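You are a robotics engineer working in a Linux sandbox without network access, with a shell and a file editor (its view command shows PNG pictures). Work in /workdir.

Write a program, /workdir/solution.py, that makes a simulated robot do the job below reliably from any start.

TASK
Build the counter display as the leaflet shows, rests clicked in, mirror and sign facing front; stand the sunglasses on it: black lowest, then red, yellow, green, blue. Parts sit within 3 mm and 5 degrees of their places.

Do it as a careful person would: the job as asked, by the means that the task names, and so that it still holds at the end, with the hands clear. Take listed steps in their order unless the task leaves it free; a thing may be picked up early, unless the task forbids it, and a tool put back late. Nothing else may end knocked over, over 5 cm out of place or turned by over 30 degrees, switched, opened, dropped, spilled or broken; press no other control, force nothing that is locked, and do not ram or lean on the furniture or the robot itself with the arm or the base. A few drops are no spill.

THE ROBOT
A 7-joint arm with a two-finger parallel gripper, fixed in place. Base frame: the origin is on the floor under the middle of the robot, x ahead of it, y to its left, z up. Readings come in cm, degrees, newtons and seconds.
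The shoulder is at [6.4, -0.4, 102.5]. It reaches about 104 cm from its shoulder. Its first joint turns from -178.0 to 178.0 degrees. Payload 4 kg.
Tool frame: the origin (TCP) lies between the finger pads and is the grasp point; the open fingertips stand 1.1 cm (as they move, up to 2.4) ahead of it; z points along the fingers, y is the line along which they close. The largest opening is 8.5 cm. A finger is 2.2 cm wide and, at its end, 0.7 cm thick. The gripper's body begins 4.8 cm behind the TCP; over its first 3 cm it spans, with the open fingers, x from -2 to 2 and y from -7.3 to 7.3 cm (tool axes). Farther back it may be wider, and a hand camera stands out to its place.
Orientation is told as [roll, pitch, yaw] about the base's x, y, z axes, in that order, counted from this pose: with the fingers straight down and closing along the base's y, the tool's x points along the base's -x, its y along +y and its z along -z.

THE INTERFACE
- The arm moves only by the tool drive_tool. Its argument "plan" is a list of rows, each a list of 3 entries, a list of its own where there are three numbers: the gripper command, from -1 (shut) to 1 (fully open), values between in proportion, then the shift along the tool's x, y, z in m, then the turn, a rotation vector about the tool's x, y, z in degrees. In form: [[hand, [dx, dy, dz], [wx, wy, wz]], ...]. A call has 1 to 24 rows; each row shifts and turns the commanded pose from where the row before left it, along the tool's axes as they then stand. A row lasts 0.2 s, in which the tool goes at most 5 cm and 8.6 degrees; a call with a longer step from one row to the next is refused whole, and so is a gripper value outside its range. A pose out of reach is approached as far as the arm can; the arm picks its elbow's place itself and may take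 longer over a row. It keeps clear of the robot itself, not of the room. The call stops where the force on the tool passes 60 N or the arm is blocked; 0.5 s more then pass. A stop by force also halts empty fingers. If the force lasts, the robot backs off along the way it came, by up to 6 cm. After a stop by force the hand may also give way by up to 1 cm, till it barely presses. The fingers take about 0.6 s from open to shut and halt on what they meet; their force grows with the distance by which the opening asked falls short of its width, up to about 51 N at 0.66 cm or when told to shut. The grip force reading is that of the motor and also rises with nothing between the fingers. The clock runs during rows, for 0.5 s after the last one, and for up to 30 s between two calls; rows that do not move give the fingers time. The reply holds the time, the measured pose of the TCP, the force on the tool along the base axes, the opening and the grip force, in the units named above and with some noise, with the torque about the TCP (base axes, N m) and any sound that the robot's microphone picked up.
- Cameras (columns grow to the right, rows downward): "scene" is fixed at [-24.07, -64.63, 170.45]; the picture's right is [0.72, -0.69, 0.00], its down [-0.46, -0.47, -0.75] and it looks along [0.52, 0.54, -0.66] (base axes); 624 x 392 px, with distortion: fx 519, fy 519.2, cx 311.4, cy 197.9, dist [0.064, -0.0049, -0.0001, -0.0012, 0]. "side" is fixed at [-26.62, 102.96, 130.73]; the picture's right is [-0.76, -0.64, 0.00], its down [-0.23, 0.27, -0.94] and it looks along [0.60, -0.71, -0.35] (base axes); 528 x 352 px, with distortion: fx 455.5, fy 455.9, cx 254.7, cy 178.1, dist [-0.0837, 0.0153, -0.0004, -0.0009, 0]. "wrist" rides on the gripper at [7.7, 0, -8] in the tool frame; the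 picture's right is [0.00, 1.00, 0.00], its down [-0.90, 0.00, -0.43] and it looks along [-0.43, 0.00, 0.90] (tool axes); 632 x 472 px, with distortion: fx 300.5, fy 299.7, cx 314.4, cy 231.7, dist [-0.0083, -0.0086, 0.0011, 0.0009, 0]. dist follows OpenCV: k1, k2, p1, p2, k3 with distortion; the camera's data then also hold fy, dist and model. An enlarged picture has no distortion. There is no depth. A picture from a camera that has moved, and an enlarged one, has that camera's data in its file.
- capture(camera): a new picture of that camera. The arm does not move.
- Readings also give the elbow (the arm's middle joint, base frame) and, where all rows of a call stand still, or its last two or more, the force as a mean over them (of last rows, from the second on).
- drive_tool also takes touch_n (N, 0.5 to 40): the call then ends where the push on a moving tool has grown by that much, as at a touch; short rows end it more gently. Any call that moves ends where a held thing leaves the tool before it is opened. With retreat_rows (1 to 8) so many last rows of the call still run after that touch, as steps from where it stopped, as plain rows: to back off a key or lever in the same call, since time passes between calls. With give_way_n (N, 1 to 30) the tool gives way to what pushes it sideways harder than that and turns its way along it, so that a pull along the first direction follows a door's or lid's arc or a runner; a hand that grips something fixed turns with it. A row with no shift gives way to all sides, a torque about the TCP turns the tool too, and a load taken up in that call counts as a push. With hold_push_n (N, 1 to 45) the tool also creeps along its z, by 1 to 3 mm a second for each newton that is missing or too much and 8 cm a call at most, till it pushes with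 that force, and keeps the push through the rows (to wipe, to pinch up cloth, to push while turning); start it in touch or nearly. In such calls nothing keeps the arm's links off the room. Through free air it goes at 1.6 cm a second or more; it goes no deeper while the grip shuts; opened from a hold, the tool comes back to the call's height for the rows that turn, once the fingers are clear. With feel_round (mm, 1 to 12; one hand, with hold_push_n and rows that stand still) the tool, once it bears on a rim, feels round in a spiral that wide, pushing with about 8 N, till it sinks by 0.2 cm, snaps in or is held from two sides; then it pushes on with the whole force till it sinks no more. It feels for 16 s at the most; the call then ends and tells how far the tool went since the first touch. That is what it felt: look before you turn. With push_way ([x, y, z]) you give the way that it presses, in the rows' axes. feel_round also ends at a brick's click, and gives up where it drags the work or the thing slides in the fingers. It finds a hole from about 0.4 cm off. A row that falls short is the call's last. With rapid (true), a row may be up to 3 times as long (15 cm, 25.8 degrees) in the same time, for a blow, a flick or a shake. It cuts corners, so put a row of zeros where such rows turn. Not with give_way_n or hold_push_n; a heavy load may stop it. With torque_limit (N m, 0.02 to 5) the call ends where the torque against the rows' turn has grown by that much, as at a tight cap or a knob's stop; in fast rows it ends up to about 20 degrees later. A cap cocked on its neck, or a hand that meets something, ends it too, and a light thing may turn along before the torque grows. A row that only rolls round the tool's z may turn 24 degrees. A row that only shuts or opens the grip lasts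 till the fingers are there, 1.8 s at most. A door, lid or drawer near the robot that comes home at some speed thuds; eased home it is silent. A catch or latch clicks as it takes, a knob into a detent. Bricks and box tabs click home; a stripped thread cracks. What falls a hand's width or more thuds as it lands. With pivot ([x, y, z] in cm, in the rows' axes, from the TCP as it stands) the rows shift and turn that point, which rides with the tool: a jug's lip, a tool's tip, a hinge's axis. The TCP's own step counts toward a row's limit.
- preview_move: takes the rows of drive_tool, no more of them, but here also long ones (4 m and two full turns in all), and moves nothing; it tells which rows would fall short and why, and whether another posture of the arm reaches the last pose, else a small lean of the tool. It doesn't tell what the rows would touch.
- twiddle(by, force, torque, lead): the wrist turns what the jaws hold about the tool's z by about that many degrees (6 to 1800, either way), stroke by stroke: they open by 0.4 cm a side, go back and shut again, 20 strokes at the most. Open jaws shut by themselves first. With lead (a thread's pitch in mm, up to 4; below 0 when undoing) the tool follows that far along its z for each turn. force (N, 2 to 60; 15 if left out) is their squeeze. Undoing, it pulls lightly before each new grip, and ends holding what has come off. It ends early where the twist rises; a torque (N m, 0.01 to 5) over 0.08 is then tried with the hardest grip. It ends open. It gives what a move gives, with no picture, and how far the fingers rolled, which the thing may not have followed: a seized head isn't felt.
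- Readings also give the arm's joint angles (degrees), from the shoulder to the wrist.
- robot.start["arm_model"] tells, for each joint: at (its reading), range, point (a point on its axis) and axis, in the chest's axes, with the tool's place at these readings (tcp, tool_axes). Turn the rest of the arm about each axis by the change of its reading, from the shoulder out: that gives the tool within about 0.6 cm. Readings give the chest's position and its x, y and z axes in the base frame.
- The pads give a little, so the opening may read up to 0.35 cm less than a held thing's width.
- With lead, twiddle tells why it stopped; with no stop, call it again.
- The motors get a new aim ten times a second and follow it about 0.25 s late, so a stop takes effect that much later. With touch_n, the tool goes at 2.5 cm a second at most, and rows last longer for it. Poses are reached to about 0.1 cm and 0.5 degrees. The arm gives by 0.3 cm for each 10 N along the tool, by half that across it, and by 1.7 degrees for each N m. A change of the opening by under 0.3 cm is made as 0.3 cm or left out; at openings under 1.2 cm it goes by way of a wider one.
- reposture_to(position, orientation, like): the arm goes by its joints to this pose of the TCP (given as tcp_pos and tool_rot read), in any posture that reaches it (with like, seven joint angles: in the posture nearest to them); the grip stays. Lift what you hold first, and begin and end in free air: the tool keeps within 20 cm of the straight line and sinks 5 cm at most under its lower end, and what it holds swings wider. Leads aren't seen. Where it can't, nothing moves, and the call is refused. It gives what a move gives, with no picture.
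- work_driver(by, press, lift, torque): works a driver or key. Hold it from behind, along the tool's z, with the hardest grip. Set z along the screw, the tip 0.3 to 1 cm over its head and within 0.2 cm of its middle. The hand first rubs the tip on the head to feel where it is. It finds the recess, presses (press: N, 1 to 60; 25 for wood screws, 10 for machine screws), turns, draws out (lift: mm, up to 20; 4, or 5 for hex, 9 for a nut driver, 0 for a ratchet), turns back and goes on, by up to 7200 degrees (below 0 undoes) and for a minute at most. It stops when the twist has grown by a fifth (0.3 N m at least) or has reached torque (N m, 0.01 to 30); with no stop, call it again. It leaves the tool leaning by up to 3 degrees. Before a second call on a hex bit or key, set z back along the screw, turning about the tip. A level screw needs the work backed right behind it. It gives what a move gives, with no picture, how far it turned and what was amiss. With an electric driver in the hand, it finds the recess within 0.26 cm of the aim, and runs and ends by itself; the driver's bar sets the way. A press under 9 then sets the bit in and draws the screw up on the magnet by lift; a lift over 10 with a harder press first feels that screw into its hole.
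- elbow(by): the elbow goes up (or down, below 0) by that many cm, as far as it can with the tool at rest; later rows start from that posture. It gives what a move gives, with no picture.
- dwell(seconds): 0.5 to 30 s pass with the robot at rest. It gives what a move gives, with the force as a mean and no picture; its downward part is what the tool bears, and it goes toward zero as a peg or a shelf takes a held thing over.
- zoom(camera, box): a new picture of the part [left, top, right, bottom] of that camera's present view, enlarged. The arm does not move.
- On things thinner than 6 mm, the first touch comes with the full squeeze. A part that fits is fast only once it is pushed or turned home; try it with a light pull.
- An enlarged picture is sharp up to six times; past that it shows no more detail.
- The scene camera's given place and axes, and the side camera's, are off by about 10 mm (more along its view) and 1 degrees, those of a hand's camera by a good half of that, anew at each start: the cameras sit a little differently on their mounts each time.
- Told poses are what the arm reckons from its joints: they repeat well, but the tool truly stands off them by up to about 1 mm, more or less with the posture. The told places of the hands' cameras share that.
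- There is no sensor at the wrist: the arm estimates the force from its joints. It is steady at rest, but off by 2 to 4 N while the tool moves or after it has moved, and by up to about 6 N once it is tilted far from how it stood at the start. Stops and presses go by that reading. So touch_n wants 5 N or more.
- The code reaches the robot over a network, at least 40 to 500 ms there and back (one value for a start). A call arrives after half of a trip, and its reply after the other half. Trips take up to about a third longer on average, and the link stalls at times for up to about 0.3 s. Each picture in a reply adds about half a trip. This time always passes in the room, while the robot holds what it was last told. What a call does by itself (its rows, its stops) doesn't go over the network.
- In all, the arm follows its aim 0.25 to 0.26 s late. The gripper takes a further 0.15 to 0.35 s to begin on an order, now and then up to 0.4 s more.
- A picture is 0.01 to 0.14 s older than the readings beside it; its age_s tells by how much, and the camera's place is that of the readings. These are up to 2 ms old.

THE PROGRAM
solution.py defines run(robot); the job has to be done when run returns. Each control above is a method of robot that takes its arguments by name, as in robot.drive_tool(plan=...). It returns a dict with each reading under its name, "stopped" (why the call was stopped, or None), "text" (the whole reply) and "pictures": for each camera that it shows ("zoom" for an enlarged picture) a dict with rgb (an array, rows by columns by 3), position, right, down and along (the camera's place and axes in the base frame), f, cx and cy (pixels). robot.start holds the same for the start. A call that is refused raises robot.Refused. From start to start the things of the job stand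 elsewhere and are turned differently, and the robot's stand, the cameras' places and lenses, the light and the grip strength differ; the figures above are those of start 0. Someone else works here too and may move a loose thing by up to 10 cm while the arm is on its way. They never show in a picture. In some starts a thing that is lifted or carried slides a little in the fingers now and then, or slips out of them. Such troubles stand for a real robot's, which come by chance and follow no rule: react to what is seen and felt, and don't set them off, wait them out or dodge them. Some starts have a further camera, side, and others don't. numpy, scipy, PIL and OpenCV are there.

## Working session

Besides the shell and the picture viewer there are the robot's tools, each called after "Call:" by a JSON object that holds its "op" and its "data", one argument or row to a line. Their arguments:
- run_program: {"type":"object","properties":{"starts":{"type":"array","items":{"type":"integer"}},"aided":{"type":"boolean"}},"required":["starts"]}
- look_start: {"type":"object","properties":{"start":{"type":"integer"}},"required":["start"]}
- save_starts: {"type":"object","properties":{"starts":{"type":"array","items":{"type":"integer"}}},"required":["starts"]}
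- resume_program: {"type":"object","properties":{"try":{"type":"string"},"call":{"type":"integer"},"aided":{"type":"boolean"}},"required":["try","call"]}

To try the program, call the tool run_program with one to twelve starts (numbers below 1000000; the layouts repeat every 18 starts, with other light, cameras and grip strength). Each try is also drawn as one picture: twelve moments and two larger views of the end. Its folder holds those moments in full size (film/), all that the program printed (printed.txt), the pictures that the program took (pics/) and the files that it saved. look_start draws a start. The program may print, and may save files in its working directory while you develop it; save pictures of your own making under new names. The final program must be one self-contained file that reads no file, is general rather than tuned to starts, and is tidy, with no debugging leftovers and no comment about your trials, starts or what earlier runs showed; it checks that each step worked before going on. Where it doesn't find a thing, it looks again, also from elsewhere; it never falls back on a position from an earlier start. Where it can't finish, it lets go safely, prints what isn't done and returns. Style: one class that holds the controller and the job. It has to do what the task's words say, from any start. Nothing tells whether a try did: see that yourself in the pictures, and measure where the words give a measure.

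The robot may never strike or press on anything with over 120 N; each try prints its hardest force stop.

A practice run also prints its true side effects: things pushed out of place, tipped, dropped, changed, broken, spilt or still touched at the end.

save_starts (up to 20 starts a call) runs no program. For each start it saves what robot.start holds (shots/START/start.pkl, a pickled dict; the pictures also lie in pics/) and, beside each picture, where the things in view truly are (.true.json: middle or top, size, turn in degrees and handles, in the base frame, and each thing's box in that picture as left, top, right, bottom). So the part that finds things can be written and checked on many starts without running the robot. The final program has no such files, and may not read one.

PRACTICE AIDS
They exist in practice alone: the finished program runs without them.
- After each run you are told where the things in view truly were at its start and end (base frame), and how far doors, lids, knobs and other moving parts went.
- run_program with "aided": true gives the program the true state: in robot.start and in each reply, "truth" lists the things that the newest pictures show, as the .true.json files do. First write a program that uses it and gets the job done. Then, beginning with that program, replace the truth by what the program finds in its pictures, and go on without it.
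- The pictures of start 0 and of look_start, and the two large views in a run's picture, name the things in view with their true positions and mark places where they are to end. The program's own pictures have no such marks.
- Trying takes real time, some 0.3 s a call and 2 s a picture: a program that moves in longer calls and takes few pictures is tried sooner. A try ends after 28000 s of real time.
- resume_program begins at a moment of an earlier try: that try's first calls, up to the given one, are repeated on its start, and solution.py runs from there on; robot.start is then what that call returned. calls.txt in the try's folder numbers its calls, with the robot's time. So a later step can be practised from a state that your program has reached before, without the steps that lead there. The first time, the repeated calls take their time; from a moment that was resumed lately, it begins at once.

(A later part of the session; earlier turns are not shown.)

View /workdir/v/a.png

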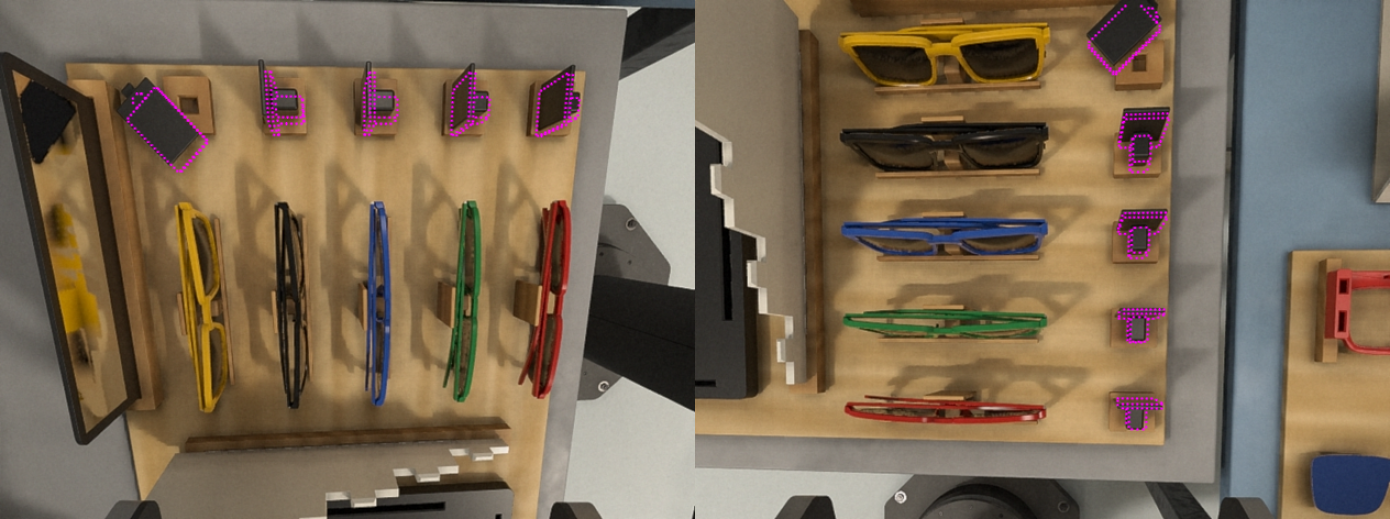

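```bash
cd /workdir && ls && wc -l src/*.py && cat build.sh && cat src/a_geo.py src/b_parts.py
```

```text
build.sh
devhook.py
dims1.py
dims2.py
dims3.py
dv.py
e1.py
e2.py
ed.py
fitlib.py
g0.py
lg.sh
lib0.py
lib1.py
mont.py
par1.json
par2.json
par3.json
pics
pl.py
resume.py
runs
sh.py
shots
sil.py
solution.py
src
src_017
start0
t.py
t1.py
t2.py
t3.py
t4.py
t5.py
t6.py
t7.py
tab.py
tn.py
topng.py
v
xm.py
  176 src/a_geo.py
  242 src/b_parts.py
  334 src/c_vis.py
  275 src/d_ctl.py
  717 src/e_job.py
 1744 total
#!/bin/bash
cd /workdir; cat src/a_geo.py src/b_parts.py src/c_vis.py src/d_ctl.py src/e_job.py "$@" > solution.py; python3 -c "import solution"
"""Builds the counter display and stands the sunglasses on it.

Lengths are in cm, angles in degrees, poses are 4x4 matrices. The frame of every part has x
toward the back of the display, y to the left and z up when the part is in its place.
"""
import contextlib
import itertools
from types import SimpleNamespace as Record

import cv2
import numpy as np
from scipy.linalg import eigvalsh
from scipy.optimize import linprog
from scipy.spatial.transform import Rotation

# ---------------------------------------------------------------------------- geometry


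def shift(x=0.0, y=0.0, z=0.0):
    pose = np.eye(4)
    pose[:3, 3] = x, y, z
    return pose


def spin(vector):
    """The pose that turns by a rotation vector given in radians."""
    pose = np.eye(4)
    pose[:3, :3] = cv2.Rodrigues(np.array(vector, float))[0]
    return pose


def turn(axis, degrees):
    return spin(np.eye(3)["xyz".index(axis)] * np.radians(degrees))


def about(point, motion):
    """The motion, carried out about a point instead of the origin."""
    return shift(*point) @ motion @ shift(*-np.array(point, float))


def inverse(pose):
    return np.linalg.inv(pose)


def apply(pose, points):
    return np.asarray(points, float) @ pose[:3, :3].T + pose[:3, 3]


def rotation_vector(pose):
    return Rotation.from_matrix(pose[:3, :3]).as_rotvec()


def levelled(pose):
    return shift(*pose[:3, 3]) @ turn("z", np.degrees(np.arctan2(pose[1, 0], pose[0, 0])))


def difference(a, b):
    """Distance and angle between two poses."""
    angle = np.degrees(np.linalg.norm(rotation_vector(inverse(a) @ b)))
    return np.linalg.norm(a[:3, 3] - b[:3, 3]), angle


def boxes(*spans):
    """Boxes from (x0, x1, y0, y1, z0, z1), each as the matrix that maps the unit cube onto it."""
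    result = np.tile(np.eye(4), (len(spans), 1, 1))
    for box, span in zip(result, spans):
        low, high = np.array(span[0::2], float), np.array(span[1::2], float)
        box[:3, :3] = np.diag(np.abs(high - low) / 2)
        box[:3, 3] = (high + low) / 2
    return result


def grown(solids, margin):
    result = solids.copy()
    result[:, :3, :3] *= 1 + margin / np.linalg.norm(solids[:, :3, :3], axis=1, keepdims=True)
    return result


def clearance(bodies, obstacles, limit=2.0):
    """For each set of boxes in bodies, its gap to the obstacles (negative inside), up to limit."""
    gaps = np.full(len(bodies), limit)
    centre, extent = bodies[..., :3, 3], np.abs(bodies[..., :3, :3]).sum(-1)
    middle, size = obstacles[:, :3, 3], np.abs(obstacles[:, :3, :3]).sum(-1)
    low, high = (centre - extent).min((0, 1)) - limit, (centre + extent).max((0, 1)) + limit
    near = ((middle + size > low) & (middle - size < high)).all(1)
    obstacles, middle, size = obstacles[near], middle[near], size[near]
    apart = np.abs(centre[:, :, None] - middle) - extent[:, :, None] - size
    body, piece, other = np.nonzero((apart < limit).all(-1))
    if len(body):
        a, b = bodies[body, piece, :3].swapaxes(1, 2), obstacles[other, :3].swapaxes(1, 2)
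        crossed = np.cross(a[:, :3, None], b[:, None, :3]).reshape(-1, 9, 3)
        axes = np.concatenate([a[:, :3], b[:, :3], crossed], 1)
        axes /= np.maximum(np.linalg.norm(axes, axis=2, keepdims=True), 1e-9)
        spans = np.abs(axes @ np.concatenate([a[:, :3], b[:, :3]], 1).swapaxes(1, 2)).sum(2)
        gap = np.abs((axes * (a[:, 3] - b[:, 3])[:, None]).sum(2)) - spans
        np.minimum.at(gaps, body, np.where(spans > 1e-3, gap, -np.inf).max(1))
    return gaps


def first_hit(starts, ends, solids, skin=0.03):
    """For straight lines, the share of each that lies before the first of the solid boxes."""
    half = np.linalg.norm(solids[:, :3, :3], axis=1)
    axes = solids[:, :3, :3] / half[:, None]
    origin = (np.atleast_2d(starts) - solids[:, None, :3, 3]) @ axes
    ray = (ends - starts) @ axes
    ray[np.abs(ray) < 1e-9] = 1e-9
    half = np.maximum(half - skin, 1e-3)[:, None]
    first, second = (-half - origin) / ray, (half - origin) / ray
    enter, leave = np.minimum(first, second).max(2), np.maximum(first, second).min(2)
    return np.where((enter < leave) & (leave > 0), enter, np.inf).min(0, initial=np.inf)


def hidden(eye, points, solids, skin=0.03):
    return first_hit(eye, points, solids, skin) < 1


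def beam(start, end, radius):
    """A box that joins two points."""
    way = end - start
    frame = shift(*start)
    frame[:3, :3] = Rotation.align_vectors([way], [(0, 0, 1)])[0].as_matrix()
    return frame @ boxes((-radius, radius, -radius, radius, -radius, np.linalg.norm(way) + radius))


# ---------------------------------------------------------------------------- the hand

DOWN = np.diag([-1.0, 1.0, -1.0, 1.0])


def tip_ahead(width):
    """How far the fingertips stand ahead of the TCP at this opening."""
    return np.sqrt(5.75 ** 2 - (width / 2 - 0.57) ** 2) - 3.32


def hand_boxes(width):
    """The hand at this opening, in the tool frame. The first four boxes are the fingers."""
    def link(start, end, radius, half_x):
        way = end - start
        length = np.linalg.norm(way)
        return (shift(0, *start) @ turn("x", np.degrees(np.arctan2(way[1], way[0])))
                @ boxes((-half_x, half_x, -radius / 2, length + radius / 2, -radius, radius)))

    inner, tip = width / 2, tip_ahead(width)
    pivot = np.array([inner + 0.75, tip - 4.45])
    outer = pivot + (1.8, -0.65)
    swing = 0.8 * (1 - width / 8.5) - 0.13
    knuckle = np.array([3.06 + 3.18 * np.cos(swing), -8.37 + 3.18 * np.sin(swing)])
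    finger = boxes((-1.1, 1.1, inner, inner + 0.7, tip - 3.75, tip),
                   (-1.1, 1.1, inner + 0.7, inner + 1.3, tip - 4.4, tip - 0.65))
    links = np.concatenate([link(pivot + (0.2, 0.7), outer, 0.55, 1.4),
                            link(outer, knuckle, 0.55, 1.2),
                            link(knuckle, np.array([3.06, -8.37]), 0.65, 1.2),
                            link(pivot, np.array([1.32, -7.77]), 0.55, 1.95)])
    body = boxes((-2, 2, -4.2, 4.2, -10.2, -4.8), (-3.75, 3.75, -3.75, 3.75, -14, -8.3),
                 (-5.4, -3.1, -1.5, 1.5, -12.2, -8.3), (3, 7.6, -4.8, 4.8, -16.4, -14.1),
                 (-4.6, 4.6, -4.6, 4.6, -36, -14), (3.7, 9.7, -1.4, 1.4, -11.7, -8.3))
    other = turn("z", 180)
    return np.concatenate([finger, other @ finger, links, other @ links, body])


def attitude(pose):
    """Splits a tool orientation into its lean from the vertical and its turn about it."""
    axis = np.cross([0, 0, -1], pose[:3, 2])
    angle = np.arccos(np.clip(-pose[2, 2], -1, 1))
    lean = axis * angle / max(np.linalg.norm(axis), 1e-9)
    upright = spin(-lean) @ pose @ DOWN
    return lean, np.degrees(np.arctan2(upright[1, 0], upright[0, 0]))


def glide(start, end, shares, extra_turn=0):
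    """Poses on the way between two poses; extra_turn adds whole turns about the vertical."""
    (lean, heading), (new_lean, new_heading) = attitude(start), attitude(end)
    swing = (new_heading - heading + 180) % 360 - 180 + 360 * extra_turn
    return [shift(*(start[:3, 3] + (end[:3, 3] - start[:3, 3]) * share))
            @ spin(lean + (new_lean - lean) * share) @ turn("z", heading + swing * share) @ DOWN
            for share in shares]


# ---------------------------------------------------------------------------- the kit

STEP_RUN, STEP_RISE = 4.8, 2.8
BASE_HEIGHT = 1.6
GLASSES_ORDER = ("black", "red", "yellow", "green", "blue")

# Ranges of brightness, redness and yellowness (see tones), counted from those of the tray.
TINTS = {"wood": [(-1.3, 0.7, -0.06, 0.12, -0.13, 0.35)],
         "teak": [(-1.3, 0.5, 0.04, 0.3, -0.2, 0.5)],
         "white": [(-0.8, 1.5, -0.1, 0.1, -0.55, -0.12)],
         "white and teal": [(-1.5, 1.5, -2, 0.1, -0.7, -0.12)],
         "black": [(-4, -0.15, -0.14, 0.12, -0.55, -0.15), (-4, -1.15, -0.14, 0.12, -0.55, 0.05)],
         "red": [(-2, 1, 0.3, 4, -0.7, 0.3)], "yellow": [(-1.5, 1, -1.5, -0.1, 0.45, 4)],
         "green": [(-2, 1, -4, -0.25, -0.35, 0.42)], "blue": [(-2, 1, -0.6, 0.25, -4, -0.52)]}


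def chain(points):
    points = np.array(points, float)
    return np.stack([points[:-1], points[1:]], 1)


def rectangle(x0, x1, y0, y1, z):
    return chain([(x0, y0, z), (x1, y0, z), (x1, y1, z), (x0, y1, z), (x0, y0, z)])


def box_edges(x0, x1, y0, y1, z0, z1):
    uprights = [((x, y, z0), (x, y, z1)) for x in (x0, x1) for y in (y0, y1)]
    return np.concatenate([rectangle(x0, x1, y0, y1, z0), rectangle(x0, x1, y0, y1, z1), uprights])


def plate_edges(outline, axis, half):
    """The edges of a plate with this outline, whose thickness runs along the given axis."""
    faces = [np.insert(np.array(outline, float), axis, depth, axis=1) for depth in (-half, half)]
    return np.concatenate([chain(face) for face in faces] + [np.stack(faces, 1)])


def mirrored(outline):
    """A closed outline from its half at positive y."""
    return outline + [(-y, z) for y, z in outline[::-1]] + outline[:1]


def model(tint, solids, edges):
    return Record(solids=boxes(*solids), edges=np.concatenate(edges), tint=TINTS[tint])


def base_model():
    rim = [np.array([((-13.9, y, z), (13.9, y, z)), ((x, -8.9, z), (x, 8.9, z))])
           for x, y in ((-14.5, -9.5), (14.5, 9.5)) for z in (0, -BASE_HEIGHT)]
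    slots = [rectangle(-8.66, 11.66, y - 0.44, y + 0.44, 0) for y in (-8.2, 8.2)]
    slots.append(rectangle(-13.69, -13.11, -7.18, 7.18, 0))
    return model("black", [(-14.5, 14.5, -9.5, 9.5, -BASE_HEIGHT, 0)], rim + slots)


def side_model():
    outline, solids = [(-9.4, 0), (-9.4, 1.1), (-13, 1.1)], [(-9.4, 10.6, -0.3, 0.3, 0, 1.2)]
    for step in range(5):
        x, z = -13 + STEP_RUN * step, 2.7 + STEP_RISE * step
        outline += [(x, z), (x + 1.6, z), (x + 1.6, z + 0.85), (x + 1.72, z + 0.97),
                    (x + 3.08, z + 0.97), (x + 3.2, z + 0.85), (x + 3.2, z), (x + STEP_RUN, z)]
        solids += [(x, 13, -0.3, 0.3, 1.1, z), (x + 1.6, x + 3.2, -0.3, 0.3, z - 0.1, z + 0.85)]
    outline += [(11, 18.6), (11.82, 18.6), (11.82, 16.2), (12.18, 16.2), (12.18, 18.6),
                (13, 18.6), (13, 1.1), (10.6, 1.1), (10.6, 0), (-9.4, 0)]
    solids.append((11, 13, -0.3, 0.3, 1.1, 18.6))
    return model("white", solids, [plate_edges(outline, 1, 0.3)])


def shelf_model():
    board, lip = (-1.5, 1.5, -9.5, 9.5, 0, 0.9), (-1.5, -1.24, -7, 7, 0.9, 1.5)
    holes = [rectangle(-0.83, 0.83, y - 0.35, y + 0.35, 0.9) for y in (-8.2, 8.2)]
    holes.append(rectangle(-0.6, 0.4, -0.45, 0.45, 0.9))
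    return model("teak", [board, lip], [box_edges(*board), rectangle(*lip[:4], 1.5)] + holes)


def rest_model():
    pieces = [(0.7, 1, -1.4, 1.4, 0, 4.2), (-1, 0.7, -0.6, 0.6, 0, 1.9),
              (-0.48, 0.48, -0.4, 0.4, -0.7, 0)]
    rounding = np.tile((0.018, -0.018), 3)
    return model("black", pieces, [box_edges(*piece + rounding) for piece in pieces])


def sign_model():
    plate = (-0.15, 0.15, -7, 7, 0, 3.4)
    return model("white and teal", [plate], [box_edges(*plate)])


def mirror_model():
    outline = mirrored([(7.82, 0), (7.82, 1.4), (8.58, 1.4), (8.58, 0), (9.5, 0), (9.5, 10.2),
                        (9.27, 10.77), (8.7, 11)])
    return model("black", [(-0.15, 0.15, -9.5, 9.5, 0, 11)], [plate_edges(outline, 0, 0.15)])


def glasses_model():
    outline = np.array(mirrored([
        (0, 3.5), (0.62, 3.35), (0.9, 2.2), (1.33, 0.85), (1.85, 0.26), (2.7, 0.03), (4.2, 0),
        (5.45, 0.2), (6.0, 0.62), (6.3, 1.55), (6.45, 3.45), (6.8, 3.45), (6.8, 4.25),
        (6.4, 4.25), (6.1, 4.6), (5.1, 4.8), (3.3, 4.82), (1.5, 4.77), (0.9, 4.6), (0.65, 4.2),
        (0, 4.2)]))
    frame = plate_edges(outline, 0, 0.2)
    frame[..., 0] += 0.0135 * frame[..., 1] ** 2 - 0.35
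    lenses = [(-0.5, -0.15, 1.1 * s, 3.8 * s, 0.2, 4.7) for s in (-1, 1)]
    lenses += [(-0.2, 0.15, 3.8 * s, 6.1 * s, 0.4, 4.6) for s in (-1, 1)]
    temples = [plate_edges([(x, y), (x + 0.22, y), (tip + 0.22, -0.37 * y), (tip, -0.37 * y), (x, y)], 2, 0.32)
               + (0, 0, 3.88) for x, y, tip in ((0.5, 6.7, 0.42), (0.58, -6.7, 0.76))]
    return model("black", lenses + [(0.52, 0.9, -6.6, 6.6, 3.58, 4.18)], [frame] + temples)


def tray_model():
    """The tray that the kit comes on, with its holders; the origin is under the base."""
    holders = [(-13.2, 12, y - 1.1, y + 1.1, 0, 1.15) for y in (-13.7, 13.7)]
    holders += [(13.4, 15.6, 20, 36, 0, 1.0), (13.4, 15.6, -39, -18, 0, 2.2)]
    sockets = []
    for x in range(-15, 10, 6):
        holders += [(x - 1.4, x + 1.4, -39.5, -36.5, 0, 0.9),
                    (x + 1.03, x + 1.3, -26.6, -23.8, 0, 4.2),
                    (x - 0.7, x + 1.03, -25.75, -24.65, 0, 1.8),
                    (x - 1.0, x - 0.75, -31.2, -19.2, 0, 0.6)]
        sockets.append(rectangle(x - 0.55, x + 0.55, -38.48, -37.52, 0.9))
    pieces = holders + [(-17.5, 16.5, -40.4, 40.4, -0.9, 0)]
    return model("wood", pieces, [box_edges(*piece) for piece in pieces] + sockets)


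def moved(shape, pose):
    """The shape as seen from a frame in which it has this pose."""
    return Record(solids=pose @ shape.solids, edges=apply(pose, shape.edges), tint=shape.tint)


BASE_SEAT = shift(0, 0, BASE_HEIGHT)
BASE, TRAY = moved(base_model(), BASE_SEAT), tray_model()

# The table, the leaflet that leans behind the tray, and the neighbouring work, in the tray's frame.
SURROUNDINGS = np.concatenate([
    boxes((-21, 40, -50, 50, -10, -0.9), (-25, 40, 45, 120, -10, 12), (-40, 40, -120, -52, -10, 30)),
    shift(17.1) @ turn("y", 14.6) @ boxes((0, 3, -5, 90, -1, 30))])


def grips(closing, width, point, depth, leans, cost=0.0, spread=1.6):
    """Grips that close along an axis of the part. The fingers come opened wider by spread, lean
    about that axis, and end at some depth past the point."""
    frames = [(lean, shift(*point) @ turn(closing, lean) @ turn("z", heading) @ DOWN)
              for lean in leans for heading in ((0, 180) if closing == "y" else (90, 270))]
    return [Record(width=width, spread=spread, cost=cost + abs(lean) / 12, final=True,
                   contact=apply(frame, (0, 0, depth / 2)), pose=frame @ shift(0, 0, depth - tip_ahead(width)))
            for lean, frame in frames]


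def interim(choices):
    """Marks grips as fit for shifting a part on the tray, and hardly for setting it in."""
    for grip in choices:
        grip.final = False
    return choices


def watched(choices, ends):
    """Makes those grips dearer in which the hand's camera sees neither of the part's ends."""
    for grip in choices:
        x, _, z = apply(inverse(grip.pose), ends).T
        bearing = np.degrees(np.arctan2(7.7 - x, z + 8))
        grip.cost += 0 if ((bearing > -8) & (bearing < 29)).any() else 4
    return choices


def side_grips():
    return [grip for grip in grips("y", 0.6, (3.8, 0, 11.1), 3, (0, -10, -20), spread=2) if grip.pose[0, 0] < 0]


def shelf_grips():
    def corner(lean):
        return 1.1 * abs(np.sin(np.radians(lean)))

    board = [grip for y in (0, -2.5, 2.5, -5, 5, -8.2, 8.2) for lean in range(-40, 41, 10)
             for spread, cost in ((1.6, 0), (0.7, 3))
             for grip in grips("x", 3, (0, y, 0.15 + corner(lean)), 0, [lean], cost + y ** 2 / 12, spread)]
    lip = [grip for y in (0, -2.5, 2.5, -5, 5) for lean in (0, -10, 10)
           for grip in grips("x", 0.26, (-1.37, y, 0.98 + corner(lean)), 0, [lean], 7 + abs(y) / 2)]
    return watched(board + interim(lip), [(0, -8.2, 0.9), (0, 8.2, 0.9)])


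def rest_grips():
    block = [grip for lean, z in ((0, 0.85), (-10, 0.95), (-20, 1.08), (-32, 1.25), (-45, 1.25),
                                  (-58, 1.0), (-72, 0.95), (-90, 0.95))
             for grip in grips("y", 1.2, (0.38 - 1.1 * np.cos(np.radians(lean)), 0, z), 0, [lean])]
    edges = grips("y", 2.8, (0.85, 0, 2.3), 0.9, (0, -20, 20, 35, 45, 55, 70, 90), 3)
    faces = grips("x", 0.3, (0.85, 0, 3.4), 0.6, (0, -30, 30, -45, 45, -60, 60, -90, 90), 5)
    return block[:8] + interim(block[8:] + edges + faces)


def plate_grips(half, height, places):
    return watched([grip for y in places
                    for grip in grips("x", 0.3, (0, y, height), 1.5, range(-48, 49, 12), abs(y) / 4, 2)],
                   [(0, -half, height), (0, half, height)])


def glasses_grips():
    """Across the frame and the folded temples or, where there is little room, on the rim alone."""
    choices = [grip for y in (-3.6, 3.6) for grip in grips("x", 1.3, (0.25, y, 4.8), 2.1, (0, -10, 10))]
    for y in (-3.0, 3.0):
        for grip in grips("x", 0.4, (-0.23, y, 4.8), 0.55, [0], 8):
            grip.pose = about(grip.contact, turn("z", -1.4 * y)) @ grip.pose
            choices.append(grip)
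    return choices


def kind(shape, grips, entry, caught, lift, homes=(), stances=(), play=0, nose=0, sure=0.15,
         pick_tilts=(0,), place_tilts=(0,), slack=(0.05, 0.05, 0.03, 0.2, 0.2, 0.3)):
    """What there is to know of one kind of part.

    entry, caught: the heights over its seat at which it meets the seat, and is safely in it.
    lift: how far it is drawn up from where it was taken.
    homes: its places in the tray's holders; stances: the ways it can lie on a flat top.
    play: how far it tilts in its holder; nose: the height of the point that enters its seat first.
    sure: how well its edges of every direction have to show in a picture, compared with their mean.
    pick_tilts, place_tilts: the tilts toward the robot at which it may be taken and set in.
    slack: how far it can move in its seat.
    """
    return Record(**locals())


ROW = range(-15, 10, 6)
KINDS = {
    "side": kind(side_model(), side_grips(), entry=1.1, caught=0.8, lift=2.0,
                 homes=[shift(-0.2, y, 0.1) for y in (13.7, -13.7)], slack=(0.1, 0.05, 0.03, 0.7, 0.1, 0.2)),
    "shelf": kind(shelf_model(), shelf_grips(), entry=1.0, caught=0.75, lift=1.6, sure=0.58,
                  stances=[np.eye(4)]),
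    "rest": kind(rest_model(), rest_grips(), entry=0.7, caught=0.2, lift=1.6, sure=0.58,
                 homes=[shift(x, -38, 0.9) for x in ROW],
                 stances=[shift(-1.8, 0, 1) @ turn("y", 90), shift(1.8, 0, 1) @ turn("y", -90)]),
    "sign": kind(sign_model(), plate_grips(7, 3.4, (0, -2.5, 2.5, -5, 5)), entry=1.1, caught=0.85, lift=1.8,
                 homes=[shift(14.5, 28, 0.1)], play=3, pick_tilts=(0, 3, 6, 9, 12),
                 slack=(0.05, 0.15, 0.03, 0.2, 2, 0.3)),
    "mirror": kind(mirror_model(), plate_grips(9.5, 11, (0, -3, 3, -5.5, 5.5, -7.8, 7.8)), entry=3.8,
                   caught=0.9, lift=2.8, homes=[shift(14.5, -28.5, 0.1)], play=2, nose=1.4,
                   pick_tilts=(0, 2, 4), place_tilts=(0, 2, 4, 6, 8, 10, 13, 15, 17, 19),
                   slack=(0.05, 0.1, 0.03, 0.2, 1, 0.3)),
    "glasses": kind(glasses_model(), glasses_grips(), entry=1.9, caught=0.4, lift=2.6, play=6,
                    homes=[shift(x - 0.3, -25.2, 0) @ turn("y", 4) for x in ROW], pick_tilts=(2, 6),
                    place_tilts=(3, 5, 7), slack=(0.15, 0.3, 0.05, 0.5, 3, 1.5))}

# The places to fill, in the leaflet's order.
PLACES = ([("side", 0), ("side", 1)] + [(name, step) for name in ("shelf", "rest") for step in range(5)]
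          + [("sign", 0), ("mirror", 0)] + [("glasses", step) for step in range(5)])
```

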